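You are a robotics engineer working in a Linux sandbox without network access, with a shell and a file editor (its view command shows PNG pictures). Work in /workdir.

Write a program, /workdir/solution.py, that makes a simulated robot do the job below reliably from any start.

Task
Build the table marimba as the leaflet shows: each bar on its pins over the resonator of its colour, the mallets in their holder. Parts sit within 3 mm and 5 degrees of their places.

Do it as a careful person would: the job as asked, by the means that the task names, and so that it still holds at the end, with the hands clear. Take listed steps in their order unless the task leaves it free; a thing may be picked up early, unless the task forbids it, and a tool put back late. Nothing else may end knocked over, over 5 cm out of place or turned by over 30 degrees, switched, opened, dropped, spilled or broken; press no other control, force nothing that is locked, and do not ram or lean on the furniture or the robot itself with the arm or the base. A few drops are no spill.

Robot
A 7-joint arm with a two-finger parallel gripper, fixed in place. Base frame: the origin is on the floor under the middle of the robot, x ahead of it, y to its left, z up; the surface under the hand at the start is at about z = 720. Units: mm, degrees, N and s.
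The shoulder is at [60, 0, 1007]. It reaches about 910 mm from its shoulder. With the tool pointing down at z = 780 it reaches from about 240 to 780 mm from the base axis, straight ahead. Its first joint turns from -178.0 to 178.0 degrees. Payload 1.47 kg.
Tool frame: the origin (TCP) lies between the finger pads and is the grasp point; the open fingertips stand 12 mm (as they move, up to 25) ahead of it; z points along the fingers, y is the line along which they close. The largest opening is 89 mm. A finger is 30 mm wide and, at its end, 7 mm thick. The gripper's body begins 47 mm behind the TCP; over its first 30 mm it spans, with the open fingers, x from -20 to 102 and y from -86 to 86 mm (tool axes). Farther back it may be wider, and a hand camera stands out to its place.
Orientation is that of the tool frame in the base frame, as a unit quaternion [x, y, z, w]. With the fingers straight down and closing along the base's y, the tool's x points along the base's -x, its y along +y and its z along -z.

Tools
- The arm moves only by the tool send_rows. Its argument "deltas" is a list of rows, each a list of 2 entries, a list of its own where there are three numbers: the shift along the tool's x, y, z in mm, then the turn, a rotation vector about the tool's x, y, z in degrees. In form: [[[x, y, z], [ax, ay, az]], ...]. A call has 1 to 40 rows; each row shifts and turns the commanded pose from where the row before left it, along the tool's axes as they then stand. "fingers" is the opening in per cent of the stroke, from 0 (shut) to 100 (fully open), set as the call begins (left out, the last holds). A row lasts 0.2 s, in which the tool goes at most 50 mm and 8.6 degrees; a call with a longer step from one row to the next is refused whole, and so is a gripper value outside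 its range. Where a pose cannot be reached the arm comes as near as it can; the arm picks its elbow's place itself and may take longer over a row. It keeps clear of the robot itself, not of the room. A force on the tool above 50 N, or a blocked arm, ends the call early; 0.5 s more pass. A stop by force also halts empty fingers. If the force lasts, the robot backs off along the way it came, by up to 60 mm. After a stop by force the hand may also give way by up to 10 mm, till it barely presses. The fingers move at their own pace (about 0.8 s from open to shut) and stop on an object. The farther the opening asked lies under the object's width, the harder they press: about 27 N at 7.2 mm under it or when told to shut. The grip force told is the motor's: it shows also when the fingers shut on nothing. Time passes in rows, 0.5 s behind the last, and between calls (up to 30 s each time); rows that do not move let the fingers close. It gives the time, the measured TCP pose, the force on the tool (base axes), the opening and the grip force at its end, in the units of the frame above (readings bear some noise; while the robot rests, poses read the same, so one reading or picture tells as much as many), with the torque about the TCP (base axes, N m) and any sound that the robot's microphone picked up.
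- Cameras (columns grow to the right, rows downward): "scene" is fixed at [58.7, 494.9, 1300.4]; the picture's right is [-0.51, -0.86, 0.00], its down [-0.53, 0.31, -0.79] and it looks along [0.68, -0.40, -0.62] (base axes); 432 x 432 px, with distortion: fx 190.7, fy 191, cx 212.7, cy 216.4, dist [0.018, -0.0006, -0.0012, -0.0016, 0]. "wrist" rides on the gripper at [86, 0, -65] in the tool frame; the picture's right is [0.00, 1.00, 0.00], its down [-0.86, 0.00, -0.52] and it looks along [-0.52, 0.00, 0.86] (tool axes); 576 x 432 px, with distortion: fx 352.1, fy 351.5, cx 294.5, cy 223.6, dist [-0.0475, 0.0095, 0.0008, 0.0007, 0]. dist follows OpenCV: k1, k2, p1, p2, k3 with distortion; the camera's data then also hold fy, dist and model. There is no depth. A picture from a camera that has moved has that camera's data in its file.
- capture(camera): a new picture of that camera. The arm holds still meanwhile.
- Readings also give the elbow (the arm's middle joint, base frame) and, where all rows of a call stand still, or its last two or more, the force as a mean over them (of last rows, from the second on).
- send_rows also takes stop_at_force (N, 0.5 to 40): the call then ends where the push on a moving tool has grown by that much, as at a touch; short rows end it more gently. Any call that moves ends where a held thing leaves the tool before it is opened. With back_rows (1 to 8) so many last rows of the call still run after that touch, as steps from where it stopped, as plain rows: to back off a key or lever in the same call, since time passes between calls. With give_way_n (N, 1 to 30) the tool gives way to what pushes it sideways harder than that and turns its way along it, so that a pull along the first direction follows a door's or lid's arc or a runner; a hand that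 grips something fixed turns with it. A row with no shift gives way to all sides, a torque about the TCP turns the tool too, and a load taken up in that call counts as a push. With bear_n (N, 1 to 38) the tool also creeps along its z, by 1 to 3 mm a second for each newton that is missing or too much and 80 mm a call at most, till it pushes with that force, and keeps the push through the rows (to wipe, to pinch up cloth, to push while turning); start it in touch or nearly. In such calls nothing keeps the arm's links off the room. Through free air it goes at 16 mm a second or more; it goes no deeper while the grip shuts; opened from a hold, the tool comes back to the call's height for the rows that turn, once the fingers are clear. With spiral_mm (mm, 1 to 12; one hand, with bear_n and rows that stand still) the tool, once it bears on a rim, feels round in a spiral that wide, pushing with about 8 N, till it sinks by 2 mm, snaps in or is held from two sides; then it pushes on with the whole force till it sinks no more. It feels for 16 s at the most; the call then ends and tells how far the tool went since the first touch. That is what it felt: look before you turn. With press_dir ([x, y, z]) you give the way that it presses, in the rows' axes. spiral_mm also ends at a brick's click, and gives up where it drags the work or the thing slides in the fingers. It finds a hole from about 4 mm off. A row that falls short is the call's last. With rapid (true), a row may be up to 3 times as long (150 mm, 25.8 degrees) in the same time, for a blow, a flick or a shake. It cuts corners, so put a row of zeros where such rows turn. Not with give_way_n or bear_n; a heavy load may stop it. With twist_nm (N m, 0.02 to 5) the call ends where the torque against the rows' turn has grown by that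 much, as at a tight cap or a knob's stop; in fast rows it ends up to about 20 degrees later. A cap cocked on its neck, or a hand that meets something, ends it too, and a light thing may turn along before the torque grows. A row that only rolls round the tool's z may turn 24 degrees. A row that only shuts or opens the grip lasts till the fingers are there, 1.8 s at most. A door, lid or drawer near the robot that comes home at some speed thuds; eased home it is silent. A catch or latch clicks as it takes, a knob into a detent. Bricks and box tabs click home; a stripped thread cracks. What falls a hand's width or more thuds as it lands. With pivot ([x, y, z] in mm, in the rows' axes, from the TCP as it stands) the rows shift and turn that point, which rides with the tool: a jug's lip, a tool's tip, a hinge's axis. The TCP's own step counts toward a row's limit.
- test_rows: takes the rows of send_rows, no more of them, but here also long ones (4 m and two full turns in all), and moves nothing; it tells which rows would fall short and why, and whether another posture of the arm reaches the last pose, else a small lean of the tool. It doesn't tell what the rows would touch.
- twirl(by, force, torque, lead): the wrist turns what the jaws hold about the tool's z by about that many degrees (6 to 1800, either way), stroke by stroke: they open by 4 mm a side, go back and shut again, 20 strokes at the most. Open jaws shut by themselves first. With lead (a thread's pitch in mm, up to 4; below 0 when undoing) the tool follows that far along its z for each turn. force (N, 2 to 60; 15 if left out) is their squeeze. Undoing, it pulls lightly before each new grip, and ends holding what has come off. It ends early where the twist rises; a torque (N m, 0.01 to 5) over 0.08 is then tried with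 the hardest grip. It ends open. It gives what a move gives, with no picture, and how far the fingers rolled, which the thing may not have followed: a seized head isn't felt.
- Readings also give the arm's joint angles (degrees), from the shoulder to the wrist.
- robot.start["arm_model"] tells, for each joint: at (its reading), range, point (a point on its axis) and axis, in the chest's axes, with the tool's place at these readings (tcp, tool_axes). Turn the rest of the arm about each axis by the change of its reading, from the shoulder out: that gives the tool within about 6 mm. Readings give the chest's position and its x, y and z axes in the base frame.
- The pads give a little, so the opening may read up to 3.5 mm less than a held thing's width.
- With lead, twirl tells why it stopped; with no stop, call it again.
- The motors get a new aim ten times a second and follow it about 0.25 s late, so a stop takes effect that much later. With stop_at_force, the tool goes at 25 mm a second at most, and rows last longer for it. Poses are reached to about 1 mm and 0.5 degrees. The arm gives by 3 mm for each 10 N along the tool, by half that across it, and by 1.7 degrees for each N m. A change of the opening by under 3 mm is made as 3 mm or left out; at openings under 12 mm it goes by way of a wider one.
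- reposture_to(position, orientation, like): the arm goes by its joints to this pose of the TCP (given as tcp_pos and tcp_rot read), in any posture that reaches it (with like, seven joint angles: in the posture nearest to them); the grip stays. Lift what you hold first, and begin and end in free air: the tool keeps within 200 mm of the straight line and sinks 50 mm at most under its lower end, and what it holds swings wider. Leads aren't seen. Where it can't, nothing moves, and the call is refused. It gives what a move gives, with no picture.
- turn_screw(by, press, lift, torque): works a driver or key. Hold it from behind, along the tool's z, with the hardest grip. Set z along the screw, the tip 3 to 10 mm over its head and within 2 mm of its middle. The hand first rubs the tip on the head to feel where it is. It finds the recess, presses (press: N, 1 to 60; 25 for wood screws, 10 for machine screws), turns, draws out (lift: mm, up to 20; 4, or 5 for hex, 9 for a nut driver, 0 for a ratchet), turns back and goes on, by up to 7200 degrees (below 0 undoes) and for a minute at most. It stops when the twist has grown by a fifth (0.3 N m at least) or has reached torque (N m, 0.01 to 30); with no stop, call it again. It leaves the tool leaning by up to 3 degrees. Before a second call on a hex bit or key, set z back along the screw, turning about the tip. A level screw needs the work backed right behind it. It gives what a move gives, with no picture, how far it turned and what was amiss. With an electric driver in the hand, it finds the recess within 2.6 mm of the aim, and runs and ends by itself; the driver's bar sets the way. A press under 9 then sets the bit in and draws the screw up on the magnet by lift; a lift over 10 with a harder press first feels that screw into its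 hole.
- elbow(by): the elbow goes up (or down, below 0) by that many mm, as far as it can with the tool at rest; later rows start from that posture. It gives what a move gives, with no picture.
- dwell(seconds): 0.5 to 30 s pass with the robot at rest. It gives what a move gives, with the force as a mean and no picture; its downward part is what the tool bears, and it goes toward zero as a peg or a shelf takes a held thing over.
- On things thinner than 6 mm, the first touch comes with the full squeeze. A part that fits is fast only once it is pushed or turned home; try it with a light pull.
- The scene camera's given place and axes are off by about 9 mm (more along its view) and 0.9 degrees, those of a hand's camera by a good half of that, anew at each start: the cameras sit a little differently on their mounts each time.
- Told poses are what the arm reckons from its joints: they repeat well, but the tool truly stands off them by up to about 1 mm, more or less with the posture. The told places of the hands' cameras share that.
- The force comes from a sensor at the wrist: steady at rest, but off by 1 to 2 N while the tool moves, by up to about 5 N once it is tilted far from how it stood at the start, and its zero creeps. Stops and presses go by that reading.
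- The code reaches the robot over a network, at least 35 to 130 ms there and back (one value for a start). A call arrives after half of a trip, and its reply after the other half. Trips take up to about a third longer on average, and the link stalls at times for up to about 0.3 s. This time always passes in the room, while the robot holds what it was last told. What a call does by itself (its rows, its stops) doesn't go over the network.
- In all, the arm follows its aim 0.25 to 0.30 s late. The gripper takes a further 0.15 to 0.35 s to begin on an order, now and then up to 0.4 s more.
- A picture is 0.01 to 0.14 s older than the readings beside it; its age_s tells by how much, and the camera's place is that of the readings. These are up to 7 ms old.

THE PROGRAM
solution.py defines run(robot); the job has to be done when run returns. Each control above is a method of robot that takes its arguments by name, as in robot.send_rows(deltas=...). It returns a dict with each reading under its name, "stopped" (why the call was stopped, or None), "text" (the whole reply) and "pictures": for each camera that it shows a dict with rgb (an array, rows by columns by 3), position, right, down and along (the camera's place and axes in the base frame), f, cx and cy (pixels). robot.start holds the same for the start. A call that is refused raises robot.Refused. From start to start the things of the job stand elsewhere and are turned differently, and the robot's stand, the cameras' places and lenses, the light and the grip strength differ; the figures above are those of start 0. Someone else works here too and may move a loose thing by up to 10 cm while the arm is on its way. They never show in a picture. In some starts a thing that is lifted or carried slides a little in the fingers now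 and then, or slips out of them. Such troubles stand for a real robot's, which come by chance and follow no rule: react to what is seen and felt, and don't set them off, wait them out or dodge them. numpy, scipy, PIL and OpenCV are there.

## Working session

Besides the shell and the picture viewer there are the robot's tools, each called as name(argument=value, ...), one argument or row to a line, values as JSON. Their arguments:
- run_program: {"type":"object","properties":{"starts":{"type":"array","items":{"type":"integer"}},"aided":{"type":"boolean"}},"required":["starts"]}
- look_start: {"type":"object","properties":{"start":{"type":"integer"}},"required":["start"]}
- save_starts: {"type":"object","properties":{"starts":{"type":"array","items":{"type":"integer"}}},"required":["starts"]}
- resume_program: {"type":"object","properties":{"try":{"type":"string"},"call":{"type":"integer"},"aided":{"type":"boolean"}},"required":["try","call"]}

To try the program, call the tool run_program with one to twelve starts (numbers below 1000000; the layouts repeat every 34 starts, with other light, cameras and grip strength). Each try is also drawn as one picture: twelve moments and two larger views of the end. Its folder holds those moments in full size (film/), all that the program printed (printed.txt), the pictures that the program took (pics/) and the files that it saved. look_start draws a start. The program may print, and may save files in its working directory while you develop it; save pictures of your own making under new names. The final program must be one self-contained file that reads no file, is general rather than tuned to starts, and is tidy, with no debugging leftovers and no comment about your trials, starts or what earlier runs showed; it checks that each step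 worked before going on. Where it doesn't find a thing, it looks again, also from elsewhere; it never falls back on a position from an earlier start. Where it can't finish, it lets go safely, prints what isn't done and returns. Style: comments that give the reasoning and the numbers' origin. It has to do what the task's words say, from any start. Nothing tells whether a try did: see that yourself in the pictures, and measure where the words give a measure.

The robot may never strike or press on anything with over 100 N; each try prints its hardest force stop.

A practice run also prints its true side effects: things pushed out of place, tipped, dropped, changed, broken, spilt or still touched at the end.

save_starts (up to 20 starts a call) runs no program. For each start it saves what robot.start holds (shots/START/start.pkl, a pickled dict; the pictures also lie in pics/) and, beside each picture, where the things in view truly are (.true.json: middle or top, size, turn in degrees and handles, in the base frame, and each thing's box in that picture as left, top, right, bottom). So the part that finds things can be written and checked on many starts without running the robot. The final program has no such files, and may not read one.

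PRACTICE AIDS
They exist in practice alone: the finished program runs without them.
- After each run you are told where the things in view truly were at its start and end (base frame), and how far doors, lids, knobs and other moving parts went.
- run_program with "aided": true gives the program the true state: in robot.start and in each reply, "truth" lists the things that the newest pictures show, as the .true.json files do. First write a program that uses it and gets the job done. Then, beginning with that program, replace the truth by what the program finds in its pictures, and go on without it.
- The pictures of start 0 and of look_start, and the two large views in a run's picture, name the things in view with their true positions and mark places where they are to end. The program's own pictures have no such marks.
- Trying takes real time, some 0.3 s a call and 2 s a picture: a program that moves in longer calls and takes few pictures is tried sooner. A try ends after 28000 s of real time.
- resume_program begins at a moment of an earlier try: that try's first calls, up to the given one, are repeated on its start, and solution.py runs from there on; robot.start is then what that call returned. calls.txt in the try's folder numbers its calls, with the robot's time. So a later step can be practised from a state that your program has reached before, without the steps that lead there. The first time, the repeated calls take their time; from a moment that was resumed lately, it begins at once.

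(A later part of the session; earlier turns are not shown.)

```bash
cd /workdir && wc -l src/*.py && cat src/g_job.py
```

```text
   156 src/a_geometry.py
   253 src/b_shapes.py
   333 src/c_seeing.py
   225 src/d_finding.py
   196 src/e_arm.py
   188 src/f_grips.py
   636 src/g_job.py
  1987 total
# --------------------------------------------------------------------------------------------------- job

# Views of the kit about the frame's origin: the camera's place, the point it looks at and its yaw. Together they
# show the tray and the table round it twice over, and the frame from four sides.
SURVEY = [((-80, 330, 450), (-60, 350, 20), 0), ((-10, 430, 400), (-30, 360, 20), 70), ((-30, 230, 370), (0, 60, 110), 90),
          ((-130, 0, 390), (20, 0, 110), 135), ((-110, 0, 410), (-150, 0, 20), 0), ((-30, -230, 370), (0, -60, 110), -90),
          ((-10, -410, 420), (-30, -340, 20), -70), ((-80, -320, 450), (-60, -340, 20), 0)]
# The same for checking the work: from both ends and from the front.
INSPECTION = [((-60, 200, 400), (0, 50, 130), 60), ((-130, 0, 390), (10, 0, 120), 135), ((-60, -250, 420), (0, -90, 130), -60)]


def viewpoint(eye, target, yaw):
    """The tool's pose that has the camera look from eye at target, the picture's top towards yaw."""
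    along = unit(np.subtract(target, eye))
    right = unit(np.cross(along, rot(yaw * Z) @ X))
    return pose(eye, np.c_[right, np.cross(along, right), along]) @ inverse(MOUNT)


class Job:
    def __init__(self, robot):
        self.robot, self.arm, self.parts = robot, Arm(robot), kit()
        self.frame = self.tray = self.leaflet = None
        self.mount_error = np.eye(4)
        self.held = self.plan = None        # the part in the fingers, and the Plan that says how it is held
        self.held_width, self.overview = 0.0, []

    # ---- what is where

    def surroundings(self):
        """The boxes of table, tray and leaflet. Till they are found, all up to 200 mm over the table counts."""
        if self.tray is None:
            return Boxes.of([(150, 1200, -700, 700, 0, TABLE_Z + 200)])
        return Boxes.join([TRAY.at(self.tray)] + ([] if self.leaflet is None else [LEAFLET.boxes.at(self.leaflet)]))

    def boxes_of(self, done, without=None):
        return Boxes.join(part.shape.boxes.at(part.at) for part in self.parts
                          if part.at is not None and part.done == done and part is not without)

    def fixed(self, without=None):
        """The boxes of what stays put: the surroundings, the frame and the parts that are built in."""
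        frame = NOTHING if self.frame is None else FRAME.boxes.at(self.frame)
        return Boxes.join([self.surroundings(), frame, self.boxes_of(True, without)])

    def things(self, without=None):
        return Boxes.join([self.fixed(without), self.boxes_of(False, without)])

    def planner(self, part):
        return Planner(self.arm, self.fixed(part), self.boxes_of(False, part), BESIDE_TRAY.at(self.tray))

    def look(self):
        data = self.robot.capture(camera="wrist")["pictures"]["wrist"]
        self.arm.compare(told_pose(data))
        return Picture(data, self.arm.opening, self.arm.mount, self.mount_error)

    def look_from(self, views):
        """Pictures from those of the views (eye, target, yaw) that the arm can take, at another yaw if need be."""
        pictures = []
        for eye, target, yaw in views:
            for twist in (0, 30, -30, 60, -60):
                view = viewpoint(eye, target, yaw + twist)
                if self.load().gaps(self.things(), view)[0] < 20:
                    continue
                try:
                    self.travel(view)
                except Trouble:
                    continue
                pictures.append(self.look())
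                break
        return pictures

    def look_all_over(self, shift=(0, 0, 0), twist=0):
        return self.look_from((apply(self.tray, np.add(eye, shift)), apply(self.tray, target), yaw + twist)
                              for eye, target, yaw in SURVEY)

    def find_the_frame(self):
        """Finds the frame from high up, then pins it down together with the camera's seat on the hand."""
        for attempt, (x, y) in enumerate(((520, 0), (520, 200), (520, -200), (400, 0), (620, 0))):
            for picture in self.look_from([((min(x, 540), y, 1270), (x, y, TABLE_Z), 0)]):
                yaws = np.arange(-30, 31, 2.5) if attempt else (-2.5, 0, 2.5)
                at, match = find_frame(picture, pose((x + 30, y, TABLE_Z)), 160, yaws)
                if match.edges > 0.8 and match.count > 150:
                    self.frame = self.tray = pose((*at[:2, 3], TABLE_Z), rot(rot_vector(at[:3, :3])[2] * Z))
                    self.leaflet = find_leaflet(self.frame, [picture])[0]
                    self.overview = [picture] + self.look_all_over()
                    fitted = calibrate(self.frame, self.overview)
                    if fitted:
                        self.frame, self.mount_error = fitted
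                        self.tray = self.frame
                        at, match = find_leaflet(self.frame, self.overview)
                        self.leaflet = at if match.good else None
                        return
        raise Trouble("the frame is not to be seen")

    def track_frame(self, pictures):
        """Measures the frame anew, as it has some 3 mm of play in the tray; what is built in goes with it.

        Seen together with a part it shares that picture's errors, and these drop out. But one picture may show few
        edges across the frame, so it takes several to tell of a larger shift.
        """
        boxes = Boxes.join([self.surroundings(), self.boxes_of(True), self.boxes_of(False)] +
                           ([self.held.shape.boxes.at(self.arm.tool @ inverse(self.plan.hold))] if self.held else []))
        searches = [(WIDE[2:], 0.3, 0.05)] + (len(pictures) > 1) * [((12, 9) + WIDE, 5, 0)]
        fits = []
        for reaches, play, bonus in searches:
            at = fit(FRAME, self.frame, pictures, boxes, reaches, (play, play, 0.5, 0.03, 0.03, play / 6))
            fits.append((Match(FRAME, at, pictures, boxes).edges + bonus, at))
        edges, at = max(fits, key=lambda pair: pair[0])
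        if edges > 0.55:
            shift, vector = difference(self.frame, at)
            before, self.frame = self.frame, nudge(self.frame, shift * (1, 1, 0), vector * Z)
            for part in self.parts:
                if part.done:
                    part.at = self.frame @ inverse(before) @ part.at

    def assign(self, sightings):
        """Gives each part the best of its sightings (part, pose, Match) that no other part has taken."""
        for part, at, _ in sorted(sightings, key=lambda sighting: -sighting[2].score):
            others = Boxes.join(other.shape.boxes.at(other.at) for other in self.parts if other.at is not None)
            others = others.pick(others.half[:, 0] > 2)         # a bar may well be on its pins
            if part.at is None and part.shape.boxes.gaps(others, at)[0] > -4:
                part.at = at

    def missing(self):
        return [part for part in self.parts if part.at is None and part is not self.held]

    def locate(self, pictures, around=None, reach=750):
        """Looks in pictures for the parts whose place isn't known."""
        if around is None:
            around = apply(self.tray, (-100, 0, 0))
            self.assign([(part, *seen) for part in self.missing()
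                         for seen in packed(part, self.tray, pictures, self.things())])
        # A part that another one hides matches only once that one is known, so there are several rounds.
        wanted = None
        while wanted != self.missing():
            wanted, things = self.missing(), self.things()
            found = {name: find(part, pictures, things, around, reach, self.places(part).goals[0])
                     for name, part in {part.name: part for part in wanted}.items()}
            self.assign([(part, *seen) for part in wanted for seen in found[part.name]])

    def look_round(self, place, height, aside):
        """Looks at a place from two sides, from that high and that far aside, and checks the loose parts near it."""
        target = np.r_[place[:2], TABLE_Z + 30]
        inward, far = -unit(target * (1, 1, 0)), np.linalg.norm(target[:2])
        eye = target + inward * (far - np.clip(far - 60, 430, 950 - height)) + height * Z       # where the arm gets to
        heading = np.degrees(np.arctan2(target[1], target[0]))
        self.recheck(self.look_from((eye + side * aside * np.cross(Z, inward), target, heading - side * 75)
                                    for side in (1, -1)), target, 250)

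    def look_for(self, part, around):
        """Looks for a part where it was last, then all over from ever new places, and closely at traces of its paint."""
        if part.at is None and around is not None:
            self.look_round(around, 370, 70)
        for shift, twist in (((0, 0, 0), 0), ((-70, 0, 20), 25), ((50, 0, 0), -25)):
            if part.at is None:
                self.overview = self.look_all_over(shift, twist)
                self.recheck(self.overview, None, 750)
            if part.at is None and part.colour:
                for place in specks(part.colour, self.overview, self.things(), self.tray):
                    if part.at is None:
                        self.look_round(place + shift, 270, 130 + twist)
        if part.at is None:
            raise Trouble(f"the {part.name} is not to be seen")

    def recheck(self, pictures, around, reach, closely=None):
        """Checks the loose parts that pictures should show; those that have been moved are looked for in them.

        The part to be checked closely is measured anew even if it seems to be where it was.
        """
        for part in self.parts:
            if part.at is None or part.done or (around is not None and np.linalg.norm(part.at[:3, 3] - around) > reach):
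                continue
            boxes = self.things(part)
            views = nearest_views(pictures, part.at[:3, 3], boxes)
            match = Match(part.shape, part.at, views, boxes) if views else None
            if match and match.count > 25 and (part is closely or not match.confirms):
                # One picture tells height poorly, so unless it clearly says otherwise the height stays as known.
                kept = settle(part, part.at, views, boxes, (5, 5, 0.3, 0.7, 0.7, 6))
                loose = settle(part, part.at, views, boxes, reaches=(12, 9) + WIDE)
                at, match = loose if loose[1].edges > kept[1].edges + 0.07 else kept
                if match.confirms:
                    part.at = at
                elif match.score < 0.7:
                    part.at = None
        if pictures and self.missing():
            self.locate(pictures, around, reach)

    # ---- getting about

    def load(self):
        """The boxes of the hand and of what it holds, in the tool's frame."""
        hand = hand_boxes(self.arm.opening)
        return Boxes.join([hand, self.held.shape.boxes.at(inverse(self.plan.hold))]) if self.held else hand

    def free(self, path, things, room):
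        """Whether the load keeps that much room along a path, or no less than it has at the path's ends."""
        gaps = self.load().gaps(things, path)
        return gaps.min() > min(room, gaps[0] - 1, gaps[-1] - 1)

    def ways_up(self, start, things, height):
        """Free straight ways (their middle and top) from a pose to where the load is above a height.

        Near full stretch the arm cannot rise straight up: the hand has to lean outward or come nearer in.
        """
        lift, outward = max(0.0, height - self.load().lowest(start)), unit(start[:3, 3] * (1, 1, 0))
        for inward, lean in ((0, 0), (0, 12), (50, 0), (0, 24), (100, 0), (50, 24), (160, 0), (-60, 0)):
            top = nudge(start, lift * Z - inward * outward, lean * np.cross(outward, Z))
            line = [between(start, top, share) for share in np.linspace(0, 1, 7)]
            if self.free(line, things, 6):
                yield line[3::3]

    def travel(self, target, then=None):
        """Goes to a pose, over the top of all things, in a posture from which the pose then is in reach too."""
        arm, things = self.arm, self.things()
        far, turned = apart(arm.aim, target)
        ahead = [target] + ([] if then is None else [then])
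        if (far < 130 and turned < 20 and arm.reaches(ahead) and
                self.free([between(arm.aim, target, share) for share in np.linspace(0, 1, 8)], things, 6)):
            return self.arrive(arm.slide(target))
        # The tallest things are the mallets: 170 mm in the tray and 220 mm in their holder.
        tallest = TABLE_Z + (220 if any(part.done and part.kind == "mallet" for part in self.parts) else 170)
        for height, by_home in itertools.product(tallest + np.array((35, 90, 170)), (False, True)):
            for way in self.ways_up(target, things, height):
                end, joints = way[-1], arm.posture(ahead[::-1] + way)
                if joints is not None:
                    break
            else:
                continue
            straight_up = raised(arm.aim, max(0.0, height - self.load().lowest(arm.aim)))
            start = next((way[-1] for way in self.ways_up(arm.aim, things, height) if arm.reaches(way)), straight_up)
            stops = [arm.solve(start, arm.joints), joints[-1]]
            stops[0] = arm.joints if stops[0] is None else stops[0]
            if by_home:         # a posture with the hand high and pointing down, halfway round
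                stops.insert(1, np.mean(stops, 0) * (1, 0, 0, 0, 0, 0, 1) + (0, -10, 0, 90, 0, 80, 0))
            arcs = [[arm.chain(one + share * (other - one))[0] for share in np.linspace(0, 1, 20)]
                    for one, other in zip(stops, stops[1:])]
            if all(self.free(arc, things, 22) for arc in arcs):
                if sum(apart(arm.aim, start)) > 3:
                    self.arrive(arm.slide(start, step=40))
                tops = [arc[-1] for arc in arcs[:-1]] + [end]
                if all(arm.swing(top, stop) for top, stop in zip(tops, stops[1:])):
                    return self.arrive(sum(apart(end, target)) < 0.1 or arm.slide(target, step=40))
                self.arrive(went=True)
        raise Trouble("there is no free way")

    def check_hold(self):
        part = self.held
        if part and self.arm.opening < self.held_width - 4:
            self.held_width, part.seen = self.arm.opening, self.arm.tool[:3, 3]
            if self.held_width > 4:
                raise Trouble(f"the fingers slipped onto a thinner piece of the {part.name}")
            self.held = None
            raise Trouble(f"the {part.name} slipped out of the fingers")

    def arrive(self, went):
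        """Checks a move: the part is still held, nothing was in the way, and the tool is where it should be."""
        if apart(self.arm.tool, self.arm.aim)[0] > 2:
            self.arm.send([STILL] * 3)      # it may not have come to rest yet
< truncated lines 267-372 >
...   grip @ pose(1.5 * Z))[0] < 0
        if not arm.slide(grip @ pose(2 * by_touch * Z), step=4, feel=5):
            if apply(inverse(grip), arm.tool[:3, 3])[2] < -2:
                arm.slide(plan.path[3], step=15)
                part.at = None
                raise Trouble(f"the fingers met something on their way to the {part.name}")
        # The frame is light: a part that jams in it would drag it along.
        in_frame = part.shape.boxes.gaps(Boxes.join([FRAME.boxes.at(self.frame), self.boxes_of(True)]), part.at)[0] < -2
        arm.close_gently() if in_frame else arm.fingers(0)
        # The pads give by up to 3.5 mm.
        if not plan.width - 4.5 < arm.opening < plan.width + 2.5:
            arm.fingers(plan.opening)
            arm.slide(plan.path[3], step=15)
            part.at = None
            raise Trouble(f"the fingers did not close on the {part.name} as they should")
        self.held, self.plan = part, plan._replace(hold=inverse(part.at) @ arm.aim)
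        self.held_width, part.origin, part.at = arm.opening, part.at, None
        if in_frame:
            arm.draw_up(way_in(part) + 5)
        start = arm.aim
        self.arrive(arm.slide(raised(start, 6), raised(start, 16), raised(start, LIFT), step=12))

    def sight_held(self):
        """Looks at the held part and notes how it is held. Gives the picture."""
        part, picture = self.held, self.look()
        guess, things, axes = picture.tool @ inverse(self.plan.hold), self.things(), picture.tool[:3, :3]

        def fitted(start, reaches, play, bonus=0.0):
            at = fit(part.shape, start, [picture], things, reaches, play, axes)
            return Match(part.shape, at, [picture], things, within=1.2).edges + bonus, at

        # One picture leaves depth and pitch vague, so unless it clearly says otherwise the part is as it was taken.
        firm = (0.4, 0.5, 0.4, 0.3, 0.3, 0.3)
        sliding = (6, 1, 6, 1, 8, 1)        # between flat pads it can only slide, and turn about their axis
        if part.kind == "mallet":           # a round head turns every way, but cannot slide far and still be held
            firm, sliding = (1.5, 0.5, 0.1, 3, 3, 1), (3, 0.5, 1, 8, 8, 1)
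        if part.kind == "panel":            # edge on, it shows nothing of a shift along it; its weight draws it down
            firm, sliding = (0.1, 0.5, 6, 0.3, 0.1, 0.3), (0.1, 1, 6, 1, 8, 1)
        fits = [fitted(guess, (6,) + WIDE[2:] if part.kind in ("resonator", "bar", "rail") else (12, 9) + WIDE, firm, 0.07),
                fitted(guess, (12, 9) + WIDE, sliding)]
        if max(score for score, _ in fits) < 0.75 and part.kind != "panel":
            pad = picture.tool @ pose(18 * Z)
            slips = spread_over(lattice(range(-12, 13, 3), [0], range(-15, 10, 3)),
                                [rot(by * Y) for by in np.arange(-40, 41, 2.5)])
            search = Search(part.shape, [picture], NOTHING, guess[2, 3])
            fits += [fitted(at, WIDE, sliding) for at in search.best(pad @ slips @ inverse(pad) @ guess, (0.7,) * 6)[0]]
        score, at = max(fits, key=lambda pair: pair[0])
        if score > 0.55:
            self.plan = self.plan._replace(hold=inverse(at) @ picture.tool)
        return picture

    def line_up(self, places):
        """Holds the part over its goal and checks that by sight. Gives the tool's pose with the part in its goal."""
        part = self.held
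        # A part that is being stood up may have swung in the fingers: it gets a first look well above the frame.
        stood_up = places.final and part.kind in ("resonator", "mallet") and angle(part.origin[:3, 2], Z) > 30
        high = [raised(self.plan.goal, up) @ self.plan.hold for up in (0, places.rise + 80)]
        for higher in (80 * (stood_up and self.arm.posture(high) is not None), 0, 0, 0, 0, 0):
            before = self.plan
            self.travel(raised(before.goal, places.rise + higher) @ before.hold, before.goal @ before.hold)
            picture = self.sight_held()
            far, turned = apart(before.hold, self.plan.hold)
            if far > 3 or turned > 3:       # it has slid: the fingers may need other room now
                plan = self.planner(part).choose(None, [(before.width, self.plan.hold[None], np.zeros(1))], places)
                if plan is None:
                    raise Trouble(f"the {part.name} has slid too far in the fingers")
                self.plan = self.plan._replace(goal=plan.goal, drop=plan.drop)
            elif not higher:
                if places.final:
                    self.track_frame([picture])
                    self.plan = self.plan._replace(goal=self.seat_near(part, self.plan.goal))
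                return self.plan.goal @ self.plan.hold
        raise Trouble(f"the {part.name} keeps sliding in the fingers")

    def start_in(self, target, depth):
        """Starts a long part into its seat. Gives the target, mended by what was felt, or None if an end stays out.

        An end that lands beside its slot or dowel makes hardly any force, since the part turns in the fingers at
        0.4 N m, but it shows in the torque. That end is rubbed about in steps of 1.5 mm, less than its play.
        """
        arm = self.arm
        free, along, end = arm.wrench, self.plan.goal[:3, 0], np.zeros(3)
        for back, aside in ((0, 0), (1.5, 0), (0, 1.5), (0, -1.5), (1.5, -1.5), (1.5, 1.5), (3, 0)):
            tried = nudge(target, aside * np.cross(Z, end) - back * end)
            arm.slide(raised(tried, way_in(self.held) - depth), step=2)
            self.check_hold()
            force, torque = arm.wrench - free
            tipping = np.cross(Z, torque) @ along
            if force[2] < 3 and abs(tipping) < 0.15:
                return tried
            end = end if end.any() else along * np.copysign(1, tipping)
        # The ends are out of the camera's sight: the part may well stand out farther at this one than thought.
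        self.plan = self.plan._replace(hold=inverse(nudge(self.plan.goal, 1.5 * end)) @ self.plan.goal @ self.plan.hold)
        return None

    def lower(self, target):
        """Lowers the held part till it touches, or is as low as it is to go. Says whether it met anything."""
        arm, drop = self.arm, self.plan.drop
        above = arm.aim[2, 3] - target[2, 3]
        end = raised(target, drop or -4)
        if above > 14:
            arm.slide(raised(target, above - 2), step=3)
        if above - drop < 14 or arm.slide(raised(end, 10), step=4.5, feel=7):
            arm.slide(end, step=2, feel=6)
        self.check_hold()
        return arm.tool[2, 3] > end[2, 3] + 0.7

    def work_in(self, target, search):
        """Helps a part that has stuck on its way in. Says whether it is home.

        On a taper it needs only a push and a hand that gives way; on a rim the hand has to search.
        """
        arm = self.arm
        for manner in [{"give_way_n": 2}] + search * [{"spiral_mm": 3}]:
            # A part that has missed its hole stands 11 mm too high at the least.
            left = arm.tool[2, 3] - target[2, 3] - self.plan.drop
            if left > 4.5 and (self.held.kind != "mallet" or left < HOLDER_DEPTH - 2):     # a point would only skid
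                arm.press(min(1.5 + left / 12, 8), **manner)
                self.check_hold()
        left = arm.tool[2, 3] - target[2, 3] - self.plan.drop
        if self.plan.drop and left < -1:
            arm.slide(raised(arm.aim, -left), step=4)
        return left < 6

    def lean(self, target):
        """Leaves a mallet as upright as it will stay: on its point it topples right across the hole's play.

        Moving the head 7 mm aside levers the point to one wall; moving it 3.6 mm to the other side then levers the
        point to the hole's middle. The stick rests on the rim, with its own middle 2 mm off the axis.
        """
        arm = self.arm
        outward = np.copysign(1, (target[:3, 3] - apply(self.frame, HOLDER_Y * Y)) @ target[:3, 1]) * Y
        down = raised(target, arm.tool[2, 3] - target[2, 3] - 0.5)
        up = raised(down, 2)
        arm.slide(up, up @ pose(-7 * outward), up @ pose(3.6 * outward), down @ pose(3.6 * outward), step=1)

    def put(self, places):
        """Brings the held part to its goal, lets go and checks in a picture that it is there."""
        part, arm = self.held, self.arm
        for attempt in range(5):
            target = self.line_up(places)
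            height = arm.aim[2, 3]
            # The panel's slant is hard to see, so one end may meet its slot some mm after the other.
            for depth in {"panel": (4, 10), "rail": (4,)}.get(part.kind, ()):
                target = None if target is None else self.start_in(target, depth)
            if target is not None:
                if not self.lower(target) and part.kind in ("panel", "rail", "bar"):
                    arm.draw_up(height - arm.tool[2, 3])
                    raise Trouble(f"nothing bears the {part.name}, so it is not held as it seemed")
                if not places.final or self.work_in(target, attempt > 0):
                    break
            arm.draw_up(height - arm.tool[2, 3])
            self.check_hold()
            if attempt % 2:
                self.look_at_frame()
        else:
            raise Trouble(f"the {part.name} does not go in")
        if places.final and part.kind == "mallet":
            self.lean(target)
        self.let_go(self.plan.goal)
        picture = self.look()
        if not places.final:
            part.moves += 1
            self.recheck([picture], part.seen, 150, part)
            return
        self.track_frame([picture])
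        part.done = self.sits(part, [picture]) or self.sits(part, self.look_at_frame())
        if not part.done:
            part.at = None
            raise Trouble(f"the {part.name} did not stay in its place")
        # With its head 5.5 mm off, a mallet's middle is 3 mm off: it is better set again.
        if part.kind == "mallet" and apart(part.at, self.plan.goal)[0] > 5.5 and part.moves < 2:
            part.done, part.moves = False, part.moves + 1

    def sits(self, part, pictures):
        """Whether pictures show a part in its seat. It is sought at the seat's height: depth is hard to see."""
        guess = seat = self.seat_near(part, part.at)
        things, leans = self.things(part), part.kind == "mallet"
        if leans:
            guess = leanings(seat)[Search(part.shape, pictures, things, seat[2, 3]).scores(leanings(seat)).argmax()]
        at = fit(part.shape, guess, pictures, things, WIDE, (2, 2, 0.1, *[1 if leans else 0.1] * 2, 2))
        # No part has more than 2 mm of play where it meets what takes it; at a mallet's head that makes 9 mm.
        miss = np.linalg.norm(apply(at, part.shape.ends) - apply(seat, part.shape.ends), axis=1).max()
        if miss > (10 if leans else 3) or Match(part.shape, at, pictures, things, within=1.5).edges < 0.65:
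            return False
        part.at = at
        return True

    def look_at_frame(self):
        pictures = self.look_from((apply(self.frame, eye), apply(self.frame, target), yaw)
                                  for eye, target, yaw in INSPECTION)
        if not pictures:
            raise Trouble("the arm finds no way to look at the frame")
        self.track_frame(pictures)
        return pictures

    def let_go(self, at):
        """Opens the fingers a little and draws them straight up off the part, which is then at that pose."""
        part, arm, self.held = self.held, self.arm, None
        part.at, part.seen = at, at[:3, 3]
        arm.fingers(self.plan.width + LET_GO)
        start = arm.aim
        arm.slide(raised(start, 5), raised(start, 25), raised(start, 70), step=15)

    def put_back(self):
        """Sets the held part down where it was taken from. It is looked for anew before the next go."""
        part = self.held
        self.plan = self.plan._replace(goal=part.origin, drop=0)
        try:
            self.travel(raised(part.origin, LIFT) @ self.plan.hold, part.origin @ self.plan.hold)
            self.lower(part.origin @ self.plan.hold)
        except Trouble:
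            if self.held:
                self.arm.slide(raised(self.arm.aim, TABLE_Z - self.load().lowest(self.arm.aim)), step=4, feel=4)
        if self.held:
            self.let_go(self.arm.aim @ inverse(self.plan.hold))
        part.at = None

    def install(self, part):
        """One go at a part. Says what went wrong, if anything."""
        try:
            self.look_for(part, part.seen)
            if not part.done and apart(part.at, self.seat_near(part, part.at))[0] < 4:      # it has dropped right in
                part.done = self.sits(part, self.look_at_frame())
            while not part.done:
                plan, places = self.approach(part)
                self.take(part, plan)
                self.put(places)
        except Trouble as trouble:
            print(f"{part.name}: {trouble}")
            if self.held:
                self.put_back()

    def build(self):
        """Goes through the leaflet's steps. Each is checked from three sides before the next one covers it."""
        self.find_the_frame()
        self.locate(self.overview)
        resonators, panel, rails, bars, mallets = ([part for part in self.parts if part.kind == kind]
                                                   for kind in ("resonator", "panel", "rail", "bar", "mallet"))
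        # Those that stand go first, the tallest first: they topple at a touch.
        resonators.sort(key=lambda part: 0 if part.at is None else -part.at[2, 3])
        for step in (resonators, panel, rails, bars[:4], bars, bars + mallets):
            for _ in range(6):
                for part in step:
                    self.install(part)
                pictures = self.look_at_frame()
                for part in step:
                    if part.done and not self.sits(part, pictures):
                        print(f"{part.name}: it has left its place")
                        part.done, part.at = False, None
                if all(part.done for part in step):
                    break
            else:
                raise Trouble("a step of the leaflet could not be finished")

    def give_up(self):
        """Sets down what is held and takes the hand out of the way."""
        try:
            if self.held:
                self.put_back()
            self.arm.slide(raised(self.arm.aim, max(0.0, TABLE_Z + 250 - self.load().lowest(self.arm.aim))), feel=10)
        except Trouble as trouble:
            print("The hand could not be taken away:", trouble)


def run(robot):
    job = Job(robot)
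    try:
        job.build()
    except Exception as trouble:        # whatever the cause, the hand must not be left holding a part
        print("Stopped:", trouble)
        job.give_up()
    left = [part.name for part in job.parts if not part.done]
    print("Not done: " + ", ".join(left) if left else "The marimba is built.")
```

```bash
cd /workdir && cat src/f_grips.py
```

```text
# ------------------------------------------------------------------------------------------------- grips

STEEPEST = 66       # the tool's greatest tilt, in degrees: flatter, the hand meets the table
LOOK_BACK = 75      # how far back from a grip the camera looks at the part: it is then in the picture's middle
LIFT = 45           # takes a part out of the tray's deepest socket, 30 mm
HOVER = 12          # how high a part is held over what takes it, for a look
LET_GO = 6          # the fingers open by this much to let go: 3 mm a side fits between collars, 13 mm apart


def grips_on(shape, block, across, anchors, depths, least=50):
    """Grips on two opposite faces of a block of a shape (a row for Boxes.of), which close along axis across.

    The fingertips pass each of the anchors by each of the depths, from all sides round that axis, and the
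    pads must cover least square mm.
    Gives the width, the tool's poses in the part's frame and a cost that falls with the pads' hold.
    """
    block, closing = np.reshape(block, (3, 2)), np.eye(3)[across]
    width = np.ptp(block[across])
    square_on = np.c_[np.cross(closing, -Z), closing, -Z] if across < 2 else np.c_[Y, Z, X]
    turns = [square_on @ rot(tilt * Y) @ rot(flip * Z) for tilt in range(0, 360, 10) for flip in (0, 180)]
    offsets = lattice((-7, 0, 7), [0], np.array(depths) - fingertip(width))
    holds = (spread_over(anchors, turns)[:, None] @ spread_over(offsets, [np.eye(3)])).reshape(-1, 4, 4)
    face = lattice(*([0] if axis == across else np.arange(low + 1, high, 2) for axis, (low, high) in enumerate(block)))
    local = np.einsum("nki,nij->nkj", face - holds[:, None, :3, 3], holds[:, :3, :3]) - fingertip(width) * Z
    touched = (abs(local[..., 0]) < 15) & (local[..., 2] < 0) & (local[..., 2] > -30)
    area = 4.0 * touched.sum(1) + 1e-6
    lever = np.linalg.norm(4 * touched @ face / area[:, None] - shape.corners.mean(0), axis=1)
    cost = 250 / area + (lever / 60) ** 2 + 0.1 * np.tile(abs(offsets[:, 0]) > 0, len(holds) // len(offsets))
    able = area > least
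    able[able] = hand_boxes(width + 1).gaps(shape.boxes, holds[able], 1) > 0
    return width, holds[able], cost[able]


def grips(part):
    """The families of grips that can set a part in its place, and of those that can only move it elsewhere."""
    shape = part.shape
    if part.kind == "resonator":
        collar, tube = (-16, 16, -16, 16, -COLLAR, 0), (-13, 13, -13, 13, TAPER - shape.length, -COLLAR)
        along = np.outer(np.linspace(-32, TAPER + 4 - shape.length, 3), Z)
        # With no room beside it, the collar's 3 mm ledge can be pinched. The depths keep the fingertips 0.6 mm off
        # the tube as they come from 0, 10, 20, 30 and 40 degrees round it.
        pinch = grips_on(shape, collar, 2, [-COLLAR / 2 * Z], (-13.6, -15.7, -17.3, -18.4, -19), least=10)
        return ([grips_on(shape, collar, across, [-6 * Z], (0, 3, 6, 10)) for across in (0, 1)],
                [grips_on(shape, tube, across, along, (-7, 0, 6)) for across in (0, 1)] + [pinch])
    if part.kind == "bar":
        half = shape.length / 2
        return [grips_on(shape, (-half, half, -14, 14, -6, 6), 1, np.outer((0, -18, 18, -36, 36), X),
                         (-3.8, -1, 1, 3))], []
    if part.kind == "rail":
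        return [grips_on(shape, (-184, 184, -7, 7, -7, 7), 1, np.outer((0, -40, 40), X), (-3.4, -1.5, 1, 3.5))], []
    if part.kind == "panel":
        return [grips_on(shape, (-169, 169, -3, 3, -24, 24), 1, np.outer((0, -40, 40), X), (-6, 0))], []
    width, holds, cost = grips_on(shape, (-12, 12, -12, 12, -12, 12), 0, [0 * Z], (8, 14))
    rolls = range(0, 180, 30)           # a mallet's head is round
    holds, cost = np.concatenate([turn(roll * Z) @ holds for roll in rolls]), np.tile(cost, len(rolls))
    # To aim its point the camera has to see it: between the picture's top, 31 degrees up, and the head in the middle.
    point = apply(np.linalg.inv(holds @ MOUNT), [-147 * Z])[:, 0]
    in_sight = abs(np.degrees(np.arctan2(point[:, 1], point[:, 2])) + 13) < 17
    return [(width, holds[in_sight], cost[in_sight])], [(width, holds[~in_sight], cost[~in_sight])]


def seats(part, frame, side):
    """The poses in which a part is in its place, all alike to the eye. Of twins, side 1 is the farther one."""
    y = PITCH * (3 - COLOURS.index(part.colour)) if part.colour in COLOURS else 0
    place, yaw, symmetry = {
        "resonator": ((0, y, RACK_TOP + COLLAR), 0, 90),
        "panel": ((SLOT_X, 0, SLOT_FLOOR + 24), 90, 180),
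        "rail": ((side * RAIL_X, 0, WALL_TOP + 7), 90 - side * np.degrees(np.arctan(RAIL_SLOPE)), 180),
        "bar": ((0, y, WALL_TOP + 14 + 6), 0, 180),
        "mallet": ((side * HOLDER_X, HOLDER_Y, HOLDER_TOP - HOLDER_DEPTH + 147), 0, 30)}[part.kind]
    turns = [rot((yaw + more) * Z) @ rot(flip * X) for more in range(0, 360, symmetry)
             for flip in ((0, 180) if part.kind == "panel" else (0,))]
    return frame @ spread_over([place], turns)


def way_in(part):
    """How far a part goes down from where it first meets what takes it, to its seat."""
    return {"resonator": part.shape.length - COLLAR, "panel": WALL_TOP - SLOT_FLOOR, "rail": DOWEL_TOP - WALL_TOP,
            "bar": PIN, "mallet": HOLDER_DEPTH}[part.kind]


def tilts(poses):
    return np.degrees(np.arccos(np.clip(-poses[..., 2, 2], -1, 1)))


class Planner:
    """Chooses how to grip a part so that the hand is free where it takes it and where it puts it."""

    def __init__(self, arm, fixed, loose, unknown):
        self.arm, self.fixed, self.loose, self.unknown = arm, fixed, loose, unknown

    def crowding(self, paths, opening):
        """A cost for how near the hand comes to things along each path (n, k, 4, 4); infinite if too near.

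        The fingers go by feel, so at a price they may come close to fixed things. Loose things, which a
        touch topples, and the hand's bulk, which is less well known, get more room.
        """
        fingers = finger_boxes(opening)
        hand = Boxes.join([fingers.pick(fingers.middle[:, 2] > -15), fingers.pick(fingers.middle[:, 2] <= -15).grown(2),
                           PALM.grown(3)])
        gaps = np.full((2, len(paths)), 20.0)
        for k in range(paths.shape[1]):
            for gap, boxes in zip(gaps, (self.fixed, self.loose)):
                able = (gaps[0] > 0.3) & (gaps[1] > 2.5)
                gap[able] = np.minimum(gap[able], hand.gaps(boxes, paths[able, k], 20))
        able = (gaps[0] > 0.3) & (gaps[1] > 2.5)
        cost = np.full(len(paths), np.inf)
        cost[able] = (1.5 * np.exp((1.3 - gaps[0, able]) / 2) + 4 * (gaps[0, able] < 1.3) +
                      3 * np.exp((2.5 - gaps[1, able]) / 4) + 0.5 * (hand.gaps(self.unknown, paths[able, 0], 1) < 0))
        return cost

    def strain(self, path):
        """A cost for the arm's posture along a path; infinite if it cannot follow it or the forearm hits."""
        joints = self.arm.posture(path)
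        if joints is None or self.arm.forearm(joints[0]).gaps(Boxes.join([self.fixed, self.loose]), np.eye(4))[0] < 10:
            return np.inf
        bent_back = max(0.0, abs(joints[0, 4]) - 90)        # with its wrist bent back, the arm can hardly raise the hand
        if bent_back and self.arm.posture([path[0], raised(path[-1], 75), raised(path[-1], 150)]) is None:
            return np.inf
        spare = np.minimum(joints - self.arm.limits[:, 0], self.arm.limits[:, 1] - joints).min()
        return np.exp(-spare / 8) + 0.3 * (joints[0, 6] / 170) ** 2 + abs(joints[0, 2]) / 70 + bent_back / 10

    def takings(self, at, width, holds):
        """For each grip on a part at a pose: its path (grip, way down, way up), its cost and the best opening."""
        tools = at @ holds
        paths = np.stack([tools @ pose(-back * Z) for back in (0, LOOK_BACK / 3, 2 * LOOK_BACK / 3, LOOK_BACK)] +
                         [pose(up * Z) @ tools for up in (LIFT / 2, LIFT)], 1)
        able = (tilts(tools) < STEEPEST) & self.arm.near_enough(paths).all(1)
        cost, openings = np.where(able, (tilts(tools) / 40) ** 2, np.inf), np.full(len(holds), 14.0)
        cost[able] += self.crowding(paths[able][:, [0, 4, 5]], width) / 2
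        able = np.isfinite(cost)
        # Seven millimetres a side forgive any error of sight; where room is short, half of that will do.
        wide, narrow = (self.crowding(paths[able, :4], width + more) / 2 for more in (14, 7))
        cost[able] += np.minimum(wide, narrow + 0.5)
        openings[able] = np.where(wide < narrow + 0.5, 14, 7)
        return paths, cost, width + openings

    def puttings(self, goals, drops, rise, width, holds):
        """For each grip and each goal: the cost, and the least of the drops that leaves the fingers room."""
        tools = goals[None] @ holds[:, None]
        cost, drop = np.full(tools.shape[:2], np.inf), np.zeros(tools.shape[:2])
        able = (tilts(tools) < STEEPEST) & self.arm.near_enough(tools) & self.arm.near_enough(pose(rise * Z) @ tools)
        for height in drops:
            paths = np.stack([pose(up * Z) @ tools[able] for up in (height, height + 25, rise)], 1)
            trial = np.full_like(cost, np.inf)
            trial[able] = self.crowding(paths, width + LET_GO) + (tilts(tools[able]) / 40) ** 2 + (height > 0) + height / 8
            drop[trial < cost] = height
            cost = np.minimum(cost, trial)
        return cost, drop

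    def choose(self, at, families, places):
        """The cheapest Plan to bring a part from a pose (None: it is in the hand) to one of its Places, or None."""
        options, (goals, drops, rise, watch, _) = [], places
        for width, holds, cost in families:
            able = (tilts(goals[None] @ holds[:, None]) < STEEPEST).any(1)
            holds, cost = holds[able], cost[able]
            paths, openings = [None] * len(holds), np.zeros(len(holds))
            if at is not None:
                paths, taking, openings = self.takings(at, width, holds)
                cost = cost + taking
            able = np.argsort(cost)[:min(400, np.isfinite(cost).sum())]
            putting, drop = self.puttings(goals, drops, rise, width, holds[able])
            for row, goal in zip(*np.nonzero(np.isfinite(putting))):
                k = able[row]
                options.append(Plan(cost[k] + putting[row, goal], width, openings[k], holds[k], paths[k], goals[goal],
                                    drop[row, goal]))
        best, strains = None, {}
        for plan in sorted(options, key=lambda option: option.cost):
            if len(strains) > 600 or (best and plan.cost > best.cost - 0.1):
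                break
            tool = plan.goal @ plan.hold
            cost = plan.cost + 3 * self.fixed.hide(apply(raised(tool, rise), MOUNT[:3, 3]), watch).any()
            for path in ([] if at is None else [plan.path[[0, 3, 5]]]) + [np.array([tool, raised(tool, rise)])]:
                key = np.r_[path[0, :3, 3] / 12, path[0, :3, :3].ravel() * 20].round().tobytes()    # near poses share it
                if key not in strains and cost < np.inf:
                    strains[key] = self.strain(path)
                cost += strains.get(key, np.inf)
            if cost < (best.cost if best else np.inf):
                best = plan._replace(cost=cost)
        return best


Plan = collections.namedtuple("Plan", "cost width opening hold path goal drop")
# Where a part may go, the heights it may drop from, the height of the way in, points that the camera should
# see from there, and whether that is its seat.
Places = collections.namedtuple("Places", "goals drops rise watch final")
```

```bash
cd /workdir && cat src/e_arm.py
```

```text
# --------------------------------------------------------------------------------------------------- arm

STILL = [[0, 0, 0], [0, 0, 0]]


class Trouble(Exception):
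    """A step did not work out. The job looks again and tries anew."""


def between(start, end, share):
    shift, vector = difference(start, end)
    return nudge(start, share * shift, share * vector)


def raised(matrix, height):
    return nudge(matrix, height * Z)


def rows_along(way):
    steps = [inverse(one) @ other for one, other in zip(way, way[1:])]
    return [[step[:3, 3].tolist(), rot_vector(step[:3, :3]).tolist()] for step in steps]


class Arm:
    """The arm's kinematics, the pose last commanded (aim) and the latest readings."""

    def __init__(self, robot):
        self.robot, self.reading = robot, robot.start
        model, chest = robot.start["arm_model"], np.array(robot.start["chest position"])
        self.zero, self.points, self.axes = np.array(model["at"]), model["point"] + chest, unit(np.array(model["axis"]))
        self.tip = pose(model["tcp"] + chest, Rotation.from_matrix(np.transpose(model["tool_axes"])).as_matrix())
        self.limits = np.array(model["range"]) + np.outer((4, 4, 4, 9, 4, 4, 4), (1, -1))   # the model is not exact
        self.limits[1, 0] = -48     # leaning back farther, the arm folds up against its own stand
        self.limits[3, 0] = 27      # by the model, the arm is at full stretch with the elbow at 23 degrees
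        self.limits[5, 0] = 18      # with the sixth joint near 0 the wrist is straight, and may flip over
        self.mount, self.miss, self.comparisons = MOUNT, np.zeros(3), []
        self.aim = self.tool

    @property
    def tool(self):
        return pose(self.reading["tcp_pos"] + self.miss, Rotation.from_quat(self.reading["tcp_rot"]).as_matrix())

    @property
    def joints(self):
        return np.array(self.reading["joint angles"], float)

    @property
    def opening(self):
        return self.reading["grip_width"]

    @property
    def wrench(self):
        return np.array([self.reading["force"], self.reading["torque"]], float)

    def compare(self, told):
        """Learns from the camera's told poses where its mount is, and by how much the tool misses what it is told.

        The one offset turns with the tool and the other does not, which tells them apart. They are up to 8 mm and
        0.7 mm, and each move ends some 0.45 mm off by chance.
        """
        offset = (told @ inverse(MOUNT))[:3, 3] - (self.aim[:3, 3] - self.miss)
        self.comparisons.append(np.c_[self.aim[:3, :3], X, Y, offset])
        rows = np.vstack(self.comparisons + [np.c_[np.diag(0.45 / np.array((8, 8, 8, 0.7, 0.7))), np.zeros(5)]])
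        offsets = np.linalg.lstsq(rows[:, :5], rows[:, 5], rcond=None)[0]
        self.aim = nudge(self.aim, np.r_[offsets[3:], 0] - self.miss)
        self.mount, self.miss = pose(offsets[:3]) @ MOUNT, np.r_[offsets[3:], 0]

    def chain(self, joints):
        """The tool's pose, and a point on each joint's axis and its direction, at these joint angles."""
        carried, points, axes = np.eye(4), [], []
        for point, axis, by in zip(self.points, self.axes, joints - self.zero):
            points.append(apply(carried, point))
            axes.append(carried[:3, :3] @ axis)
            turned = rot(by * axis)
            carried = carried @ pose(point - turned @ point, turned)
        return carried @ self.tip, np.array(points), np.array(axes)

    def solve(self, target, joints):
        """Joint angles near the given ones that reach a pose, or None. The third joint, the spare one, stays."""
        joints = np.array(joints, float)
        for _ in range(30):
            tool, points, axes = self.chain(joints)
            shift, vector = difference(tool, target)
            error = np.r_[shift, 300 * np.radians(vector)]      # a turn counts as at a lever of 300 mm
            if np.linalg.norm(error) < 1:
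                return joints
            jacobian = np.c_[np.cross(axes, tool[:3, 3] - points), 300 * axes].T * (1, 1, 0, 1, 1, 1, 1)
            step = np.degrees(jacobian.T @ np.linalg.solve(jacobian @ jacobian.T + 100 * np.eye(6), error))
            joints += step * min(1, 25 / abs(step).max())
        return None

    def allows(self, joints):
        return joints is not None and (joints > self.limits[:, 0]).all() and (joints < self.limits[:, 1]).all()

    def near_enough(self, poses):
        """A quick test of reach for many poses. By the model the sixth joint lies 247 mm behind the TCP and 76 mm
        off the tool's axis, and gets 649 mm away from the shoulder."""
        local = np.einsum("...i,...ij->...j", self.points[0] - poses[..., :3, 3], poses[..., :3, :3])
        return np.hypot(np.hypot(local[..., 0], local[..., 1]) - 76, local[..., 2] + 247) < 649

    def reaches(self, poses):
        """Whether the arm gets to each of some poses without a change of posture."""
        return all(self.allows(self.solve(at, self.joints)) for at in poses)

    def posture(self, path):
        """The joint angles at each pose of a path that the arm can follow with its elbow up, or None."""
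        target = path[0]
        wrist = apply(target, -247 * Z) - self.points[0]
        if not self.near_enough(np.array(path)).all():
            return None
        for swing in (0, 35, -35):
            joints = np.array([np.degrees(np.arctan2(wrist[1], wrist[0])) - swing / 3, 10, swing, 90, 0, 70, 0])
            roll = self.chain(joints)[0][:3, :3].T @ target[:3, :3]
            joints[6] = np.degrees(np.arctan2(roll[1, 0] - roll[0, 1], roll[0, 0] + roll[1, 1]))
            joints = self.solve(target, joints)
            if joints is None:
                return None
            joints[6] = (joints[6] + 180) % 360 - 180
            along = [joints]
            while self.allows(along[-1]) and len(along) < len(path):
                along.append(self.solve(path[len(along)], along[-1]))
            if self.allows(along[-1]):
                return np.array(along)
        return None

    def forearm(self, joints):
        """A box round the forearm, which is some 110 mm thick."""
        _, points, axes = self.chain(joints)
        return Boxes.of([(-55, 55, -60, 60, -330, 50)]).at(
            pose(points[5], np.c_[np.cross(axes[5], axes[4]), axes[5], axes[4]]))

    def send(self, rows, **options):
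        try:
            self.reading = self.robot.send_rows(deltas=rows, **options)
        except self.robot.Refused as refusal:
            raise Trouble(f"a move was refused: {refusal}") from refusal
        return self.reading["stopped"]

    def slide(self, *targets, step=30.0, feel=None):
        """Goes in straight lines through poses, step mm a row. Says whether it got through.

        With feel it ends where the force has grown by that many N.
        """
        way = [self.aim]
        for target in targets:
            far, turned = apart(way[-1], target)
            count, start = max(1, int(np.ceil(max(far / step, turned / 6) - 0.01))), way[-1]
            way += [between(start, target, share) for share in np.arange(1, count + 1) / count]
        if apart(*way[-2:])[0] > 16:        # after a sudden stop the arm would swing on by some mm
            way[-1:-1] = [between(*way[-2:], share) for share in (0.6, 0.87)]
        rows = rows_along(way)
        for first in range(0, len(rows), 40):
            if self.send(rows[first:first + 40], **({"stop_at_force": feel} if feel else {})):
                self.aim = self.tool
                if feel:        # a touch leaves the aim on the line, as far along as the tool got
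                    line = way[-1][:3, 3] - way[0][:3, 3]
                    self.aim = between(way[0], way[-1], (self.tool[:3, 3] - way[0][:3, 3]) @ line / (line @ line))
                return False
        self.aim = targets[-1]
        return True

    def press(self, seconds, **manner):
        """Bears straight down with 8 N, then eases off: the arm gives by 2.4 mm under that force."""
        stopped = self.send([STILL] * round(seconds / 0.2), bear_n=8, press_dir=(-Z @ self.aim[:3, :3]).tolist(), **manner)
        if not stopped:
            self.send(rows_along([self.aim, raised(self.aim, 2)]))
        self.aim = self.tool

    def draw_up(self, height):
        """Rises slowly and gives way sideways, so that a part leaves a close hole without jamming in it."""
        count = int(np.clip(height / 3, 1, 40))
        self.send(rows_along([raised(self.aim, up) for up in np.linspace(0, height, count + 1)]), give_way_n=2)
        self.aim = self.tool

    def swing(self, target, joints, splits=2):
        """Goes to a pose by the joints. A swing that is refused as too wide is made in halves."""
        try:
            self.reading = self.robot.reposture_to(position=(target[:3, 3] - self.miss).tolist(), like=joints.tolist(),
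                                                   orientation=Rotation.from_matrix(target[:3, :3]).as_quat().tolist())
        except self.robot.Refused:
            middle = (self.joints + joints) / 2
            return (splits > 0 and self.swing(self.chain(middle)[0], middle, splits - 1)
                    and self.swing(target, joints, splits - 1))
        self.aim = self.tool if self.reading["stopped"] else target
        return not self.reading["stopped"]

    def close_gently(self):
        """Shuts the fingers and lets the hand centre itself on a part that cannot come to meet it."""
        self.send([STILL] * 9, fingers=0, give_way_n=1.5)
        self.aim = self.tool

    def fingers(self, opening):
        """Sets the opening in mm; the stroke is 89 mm, and the fingers end 0.4 mm short of what is asked."""
        self.send([STILL], fingers=float(np.clip((opening + 0.4) / 0.89, 0, 100)) if opening else 0)
```

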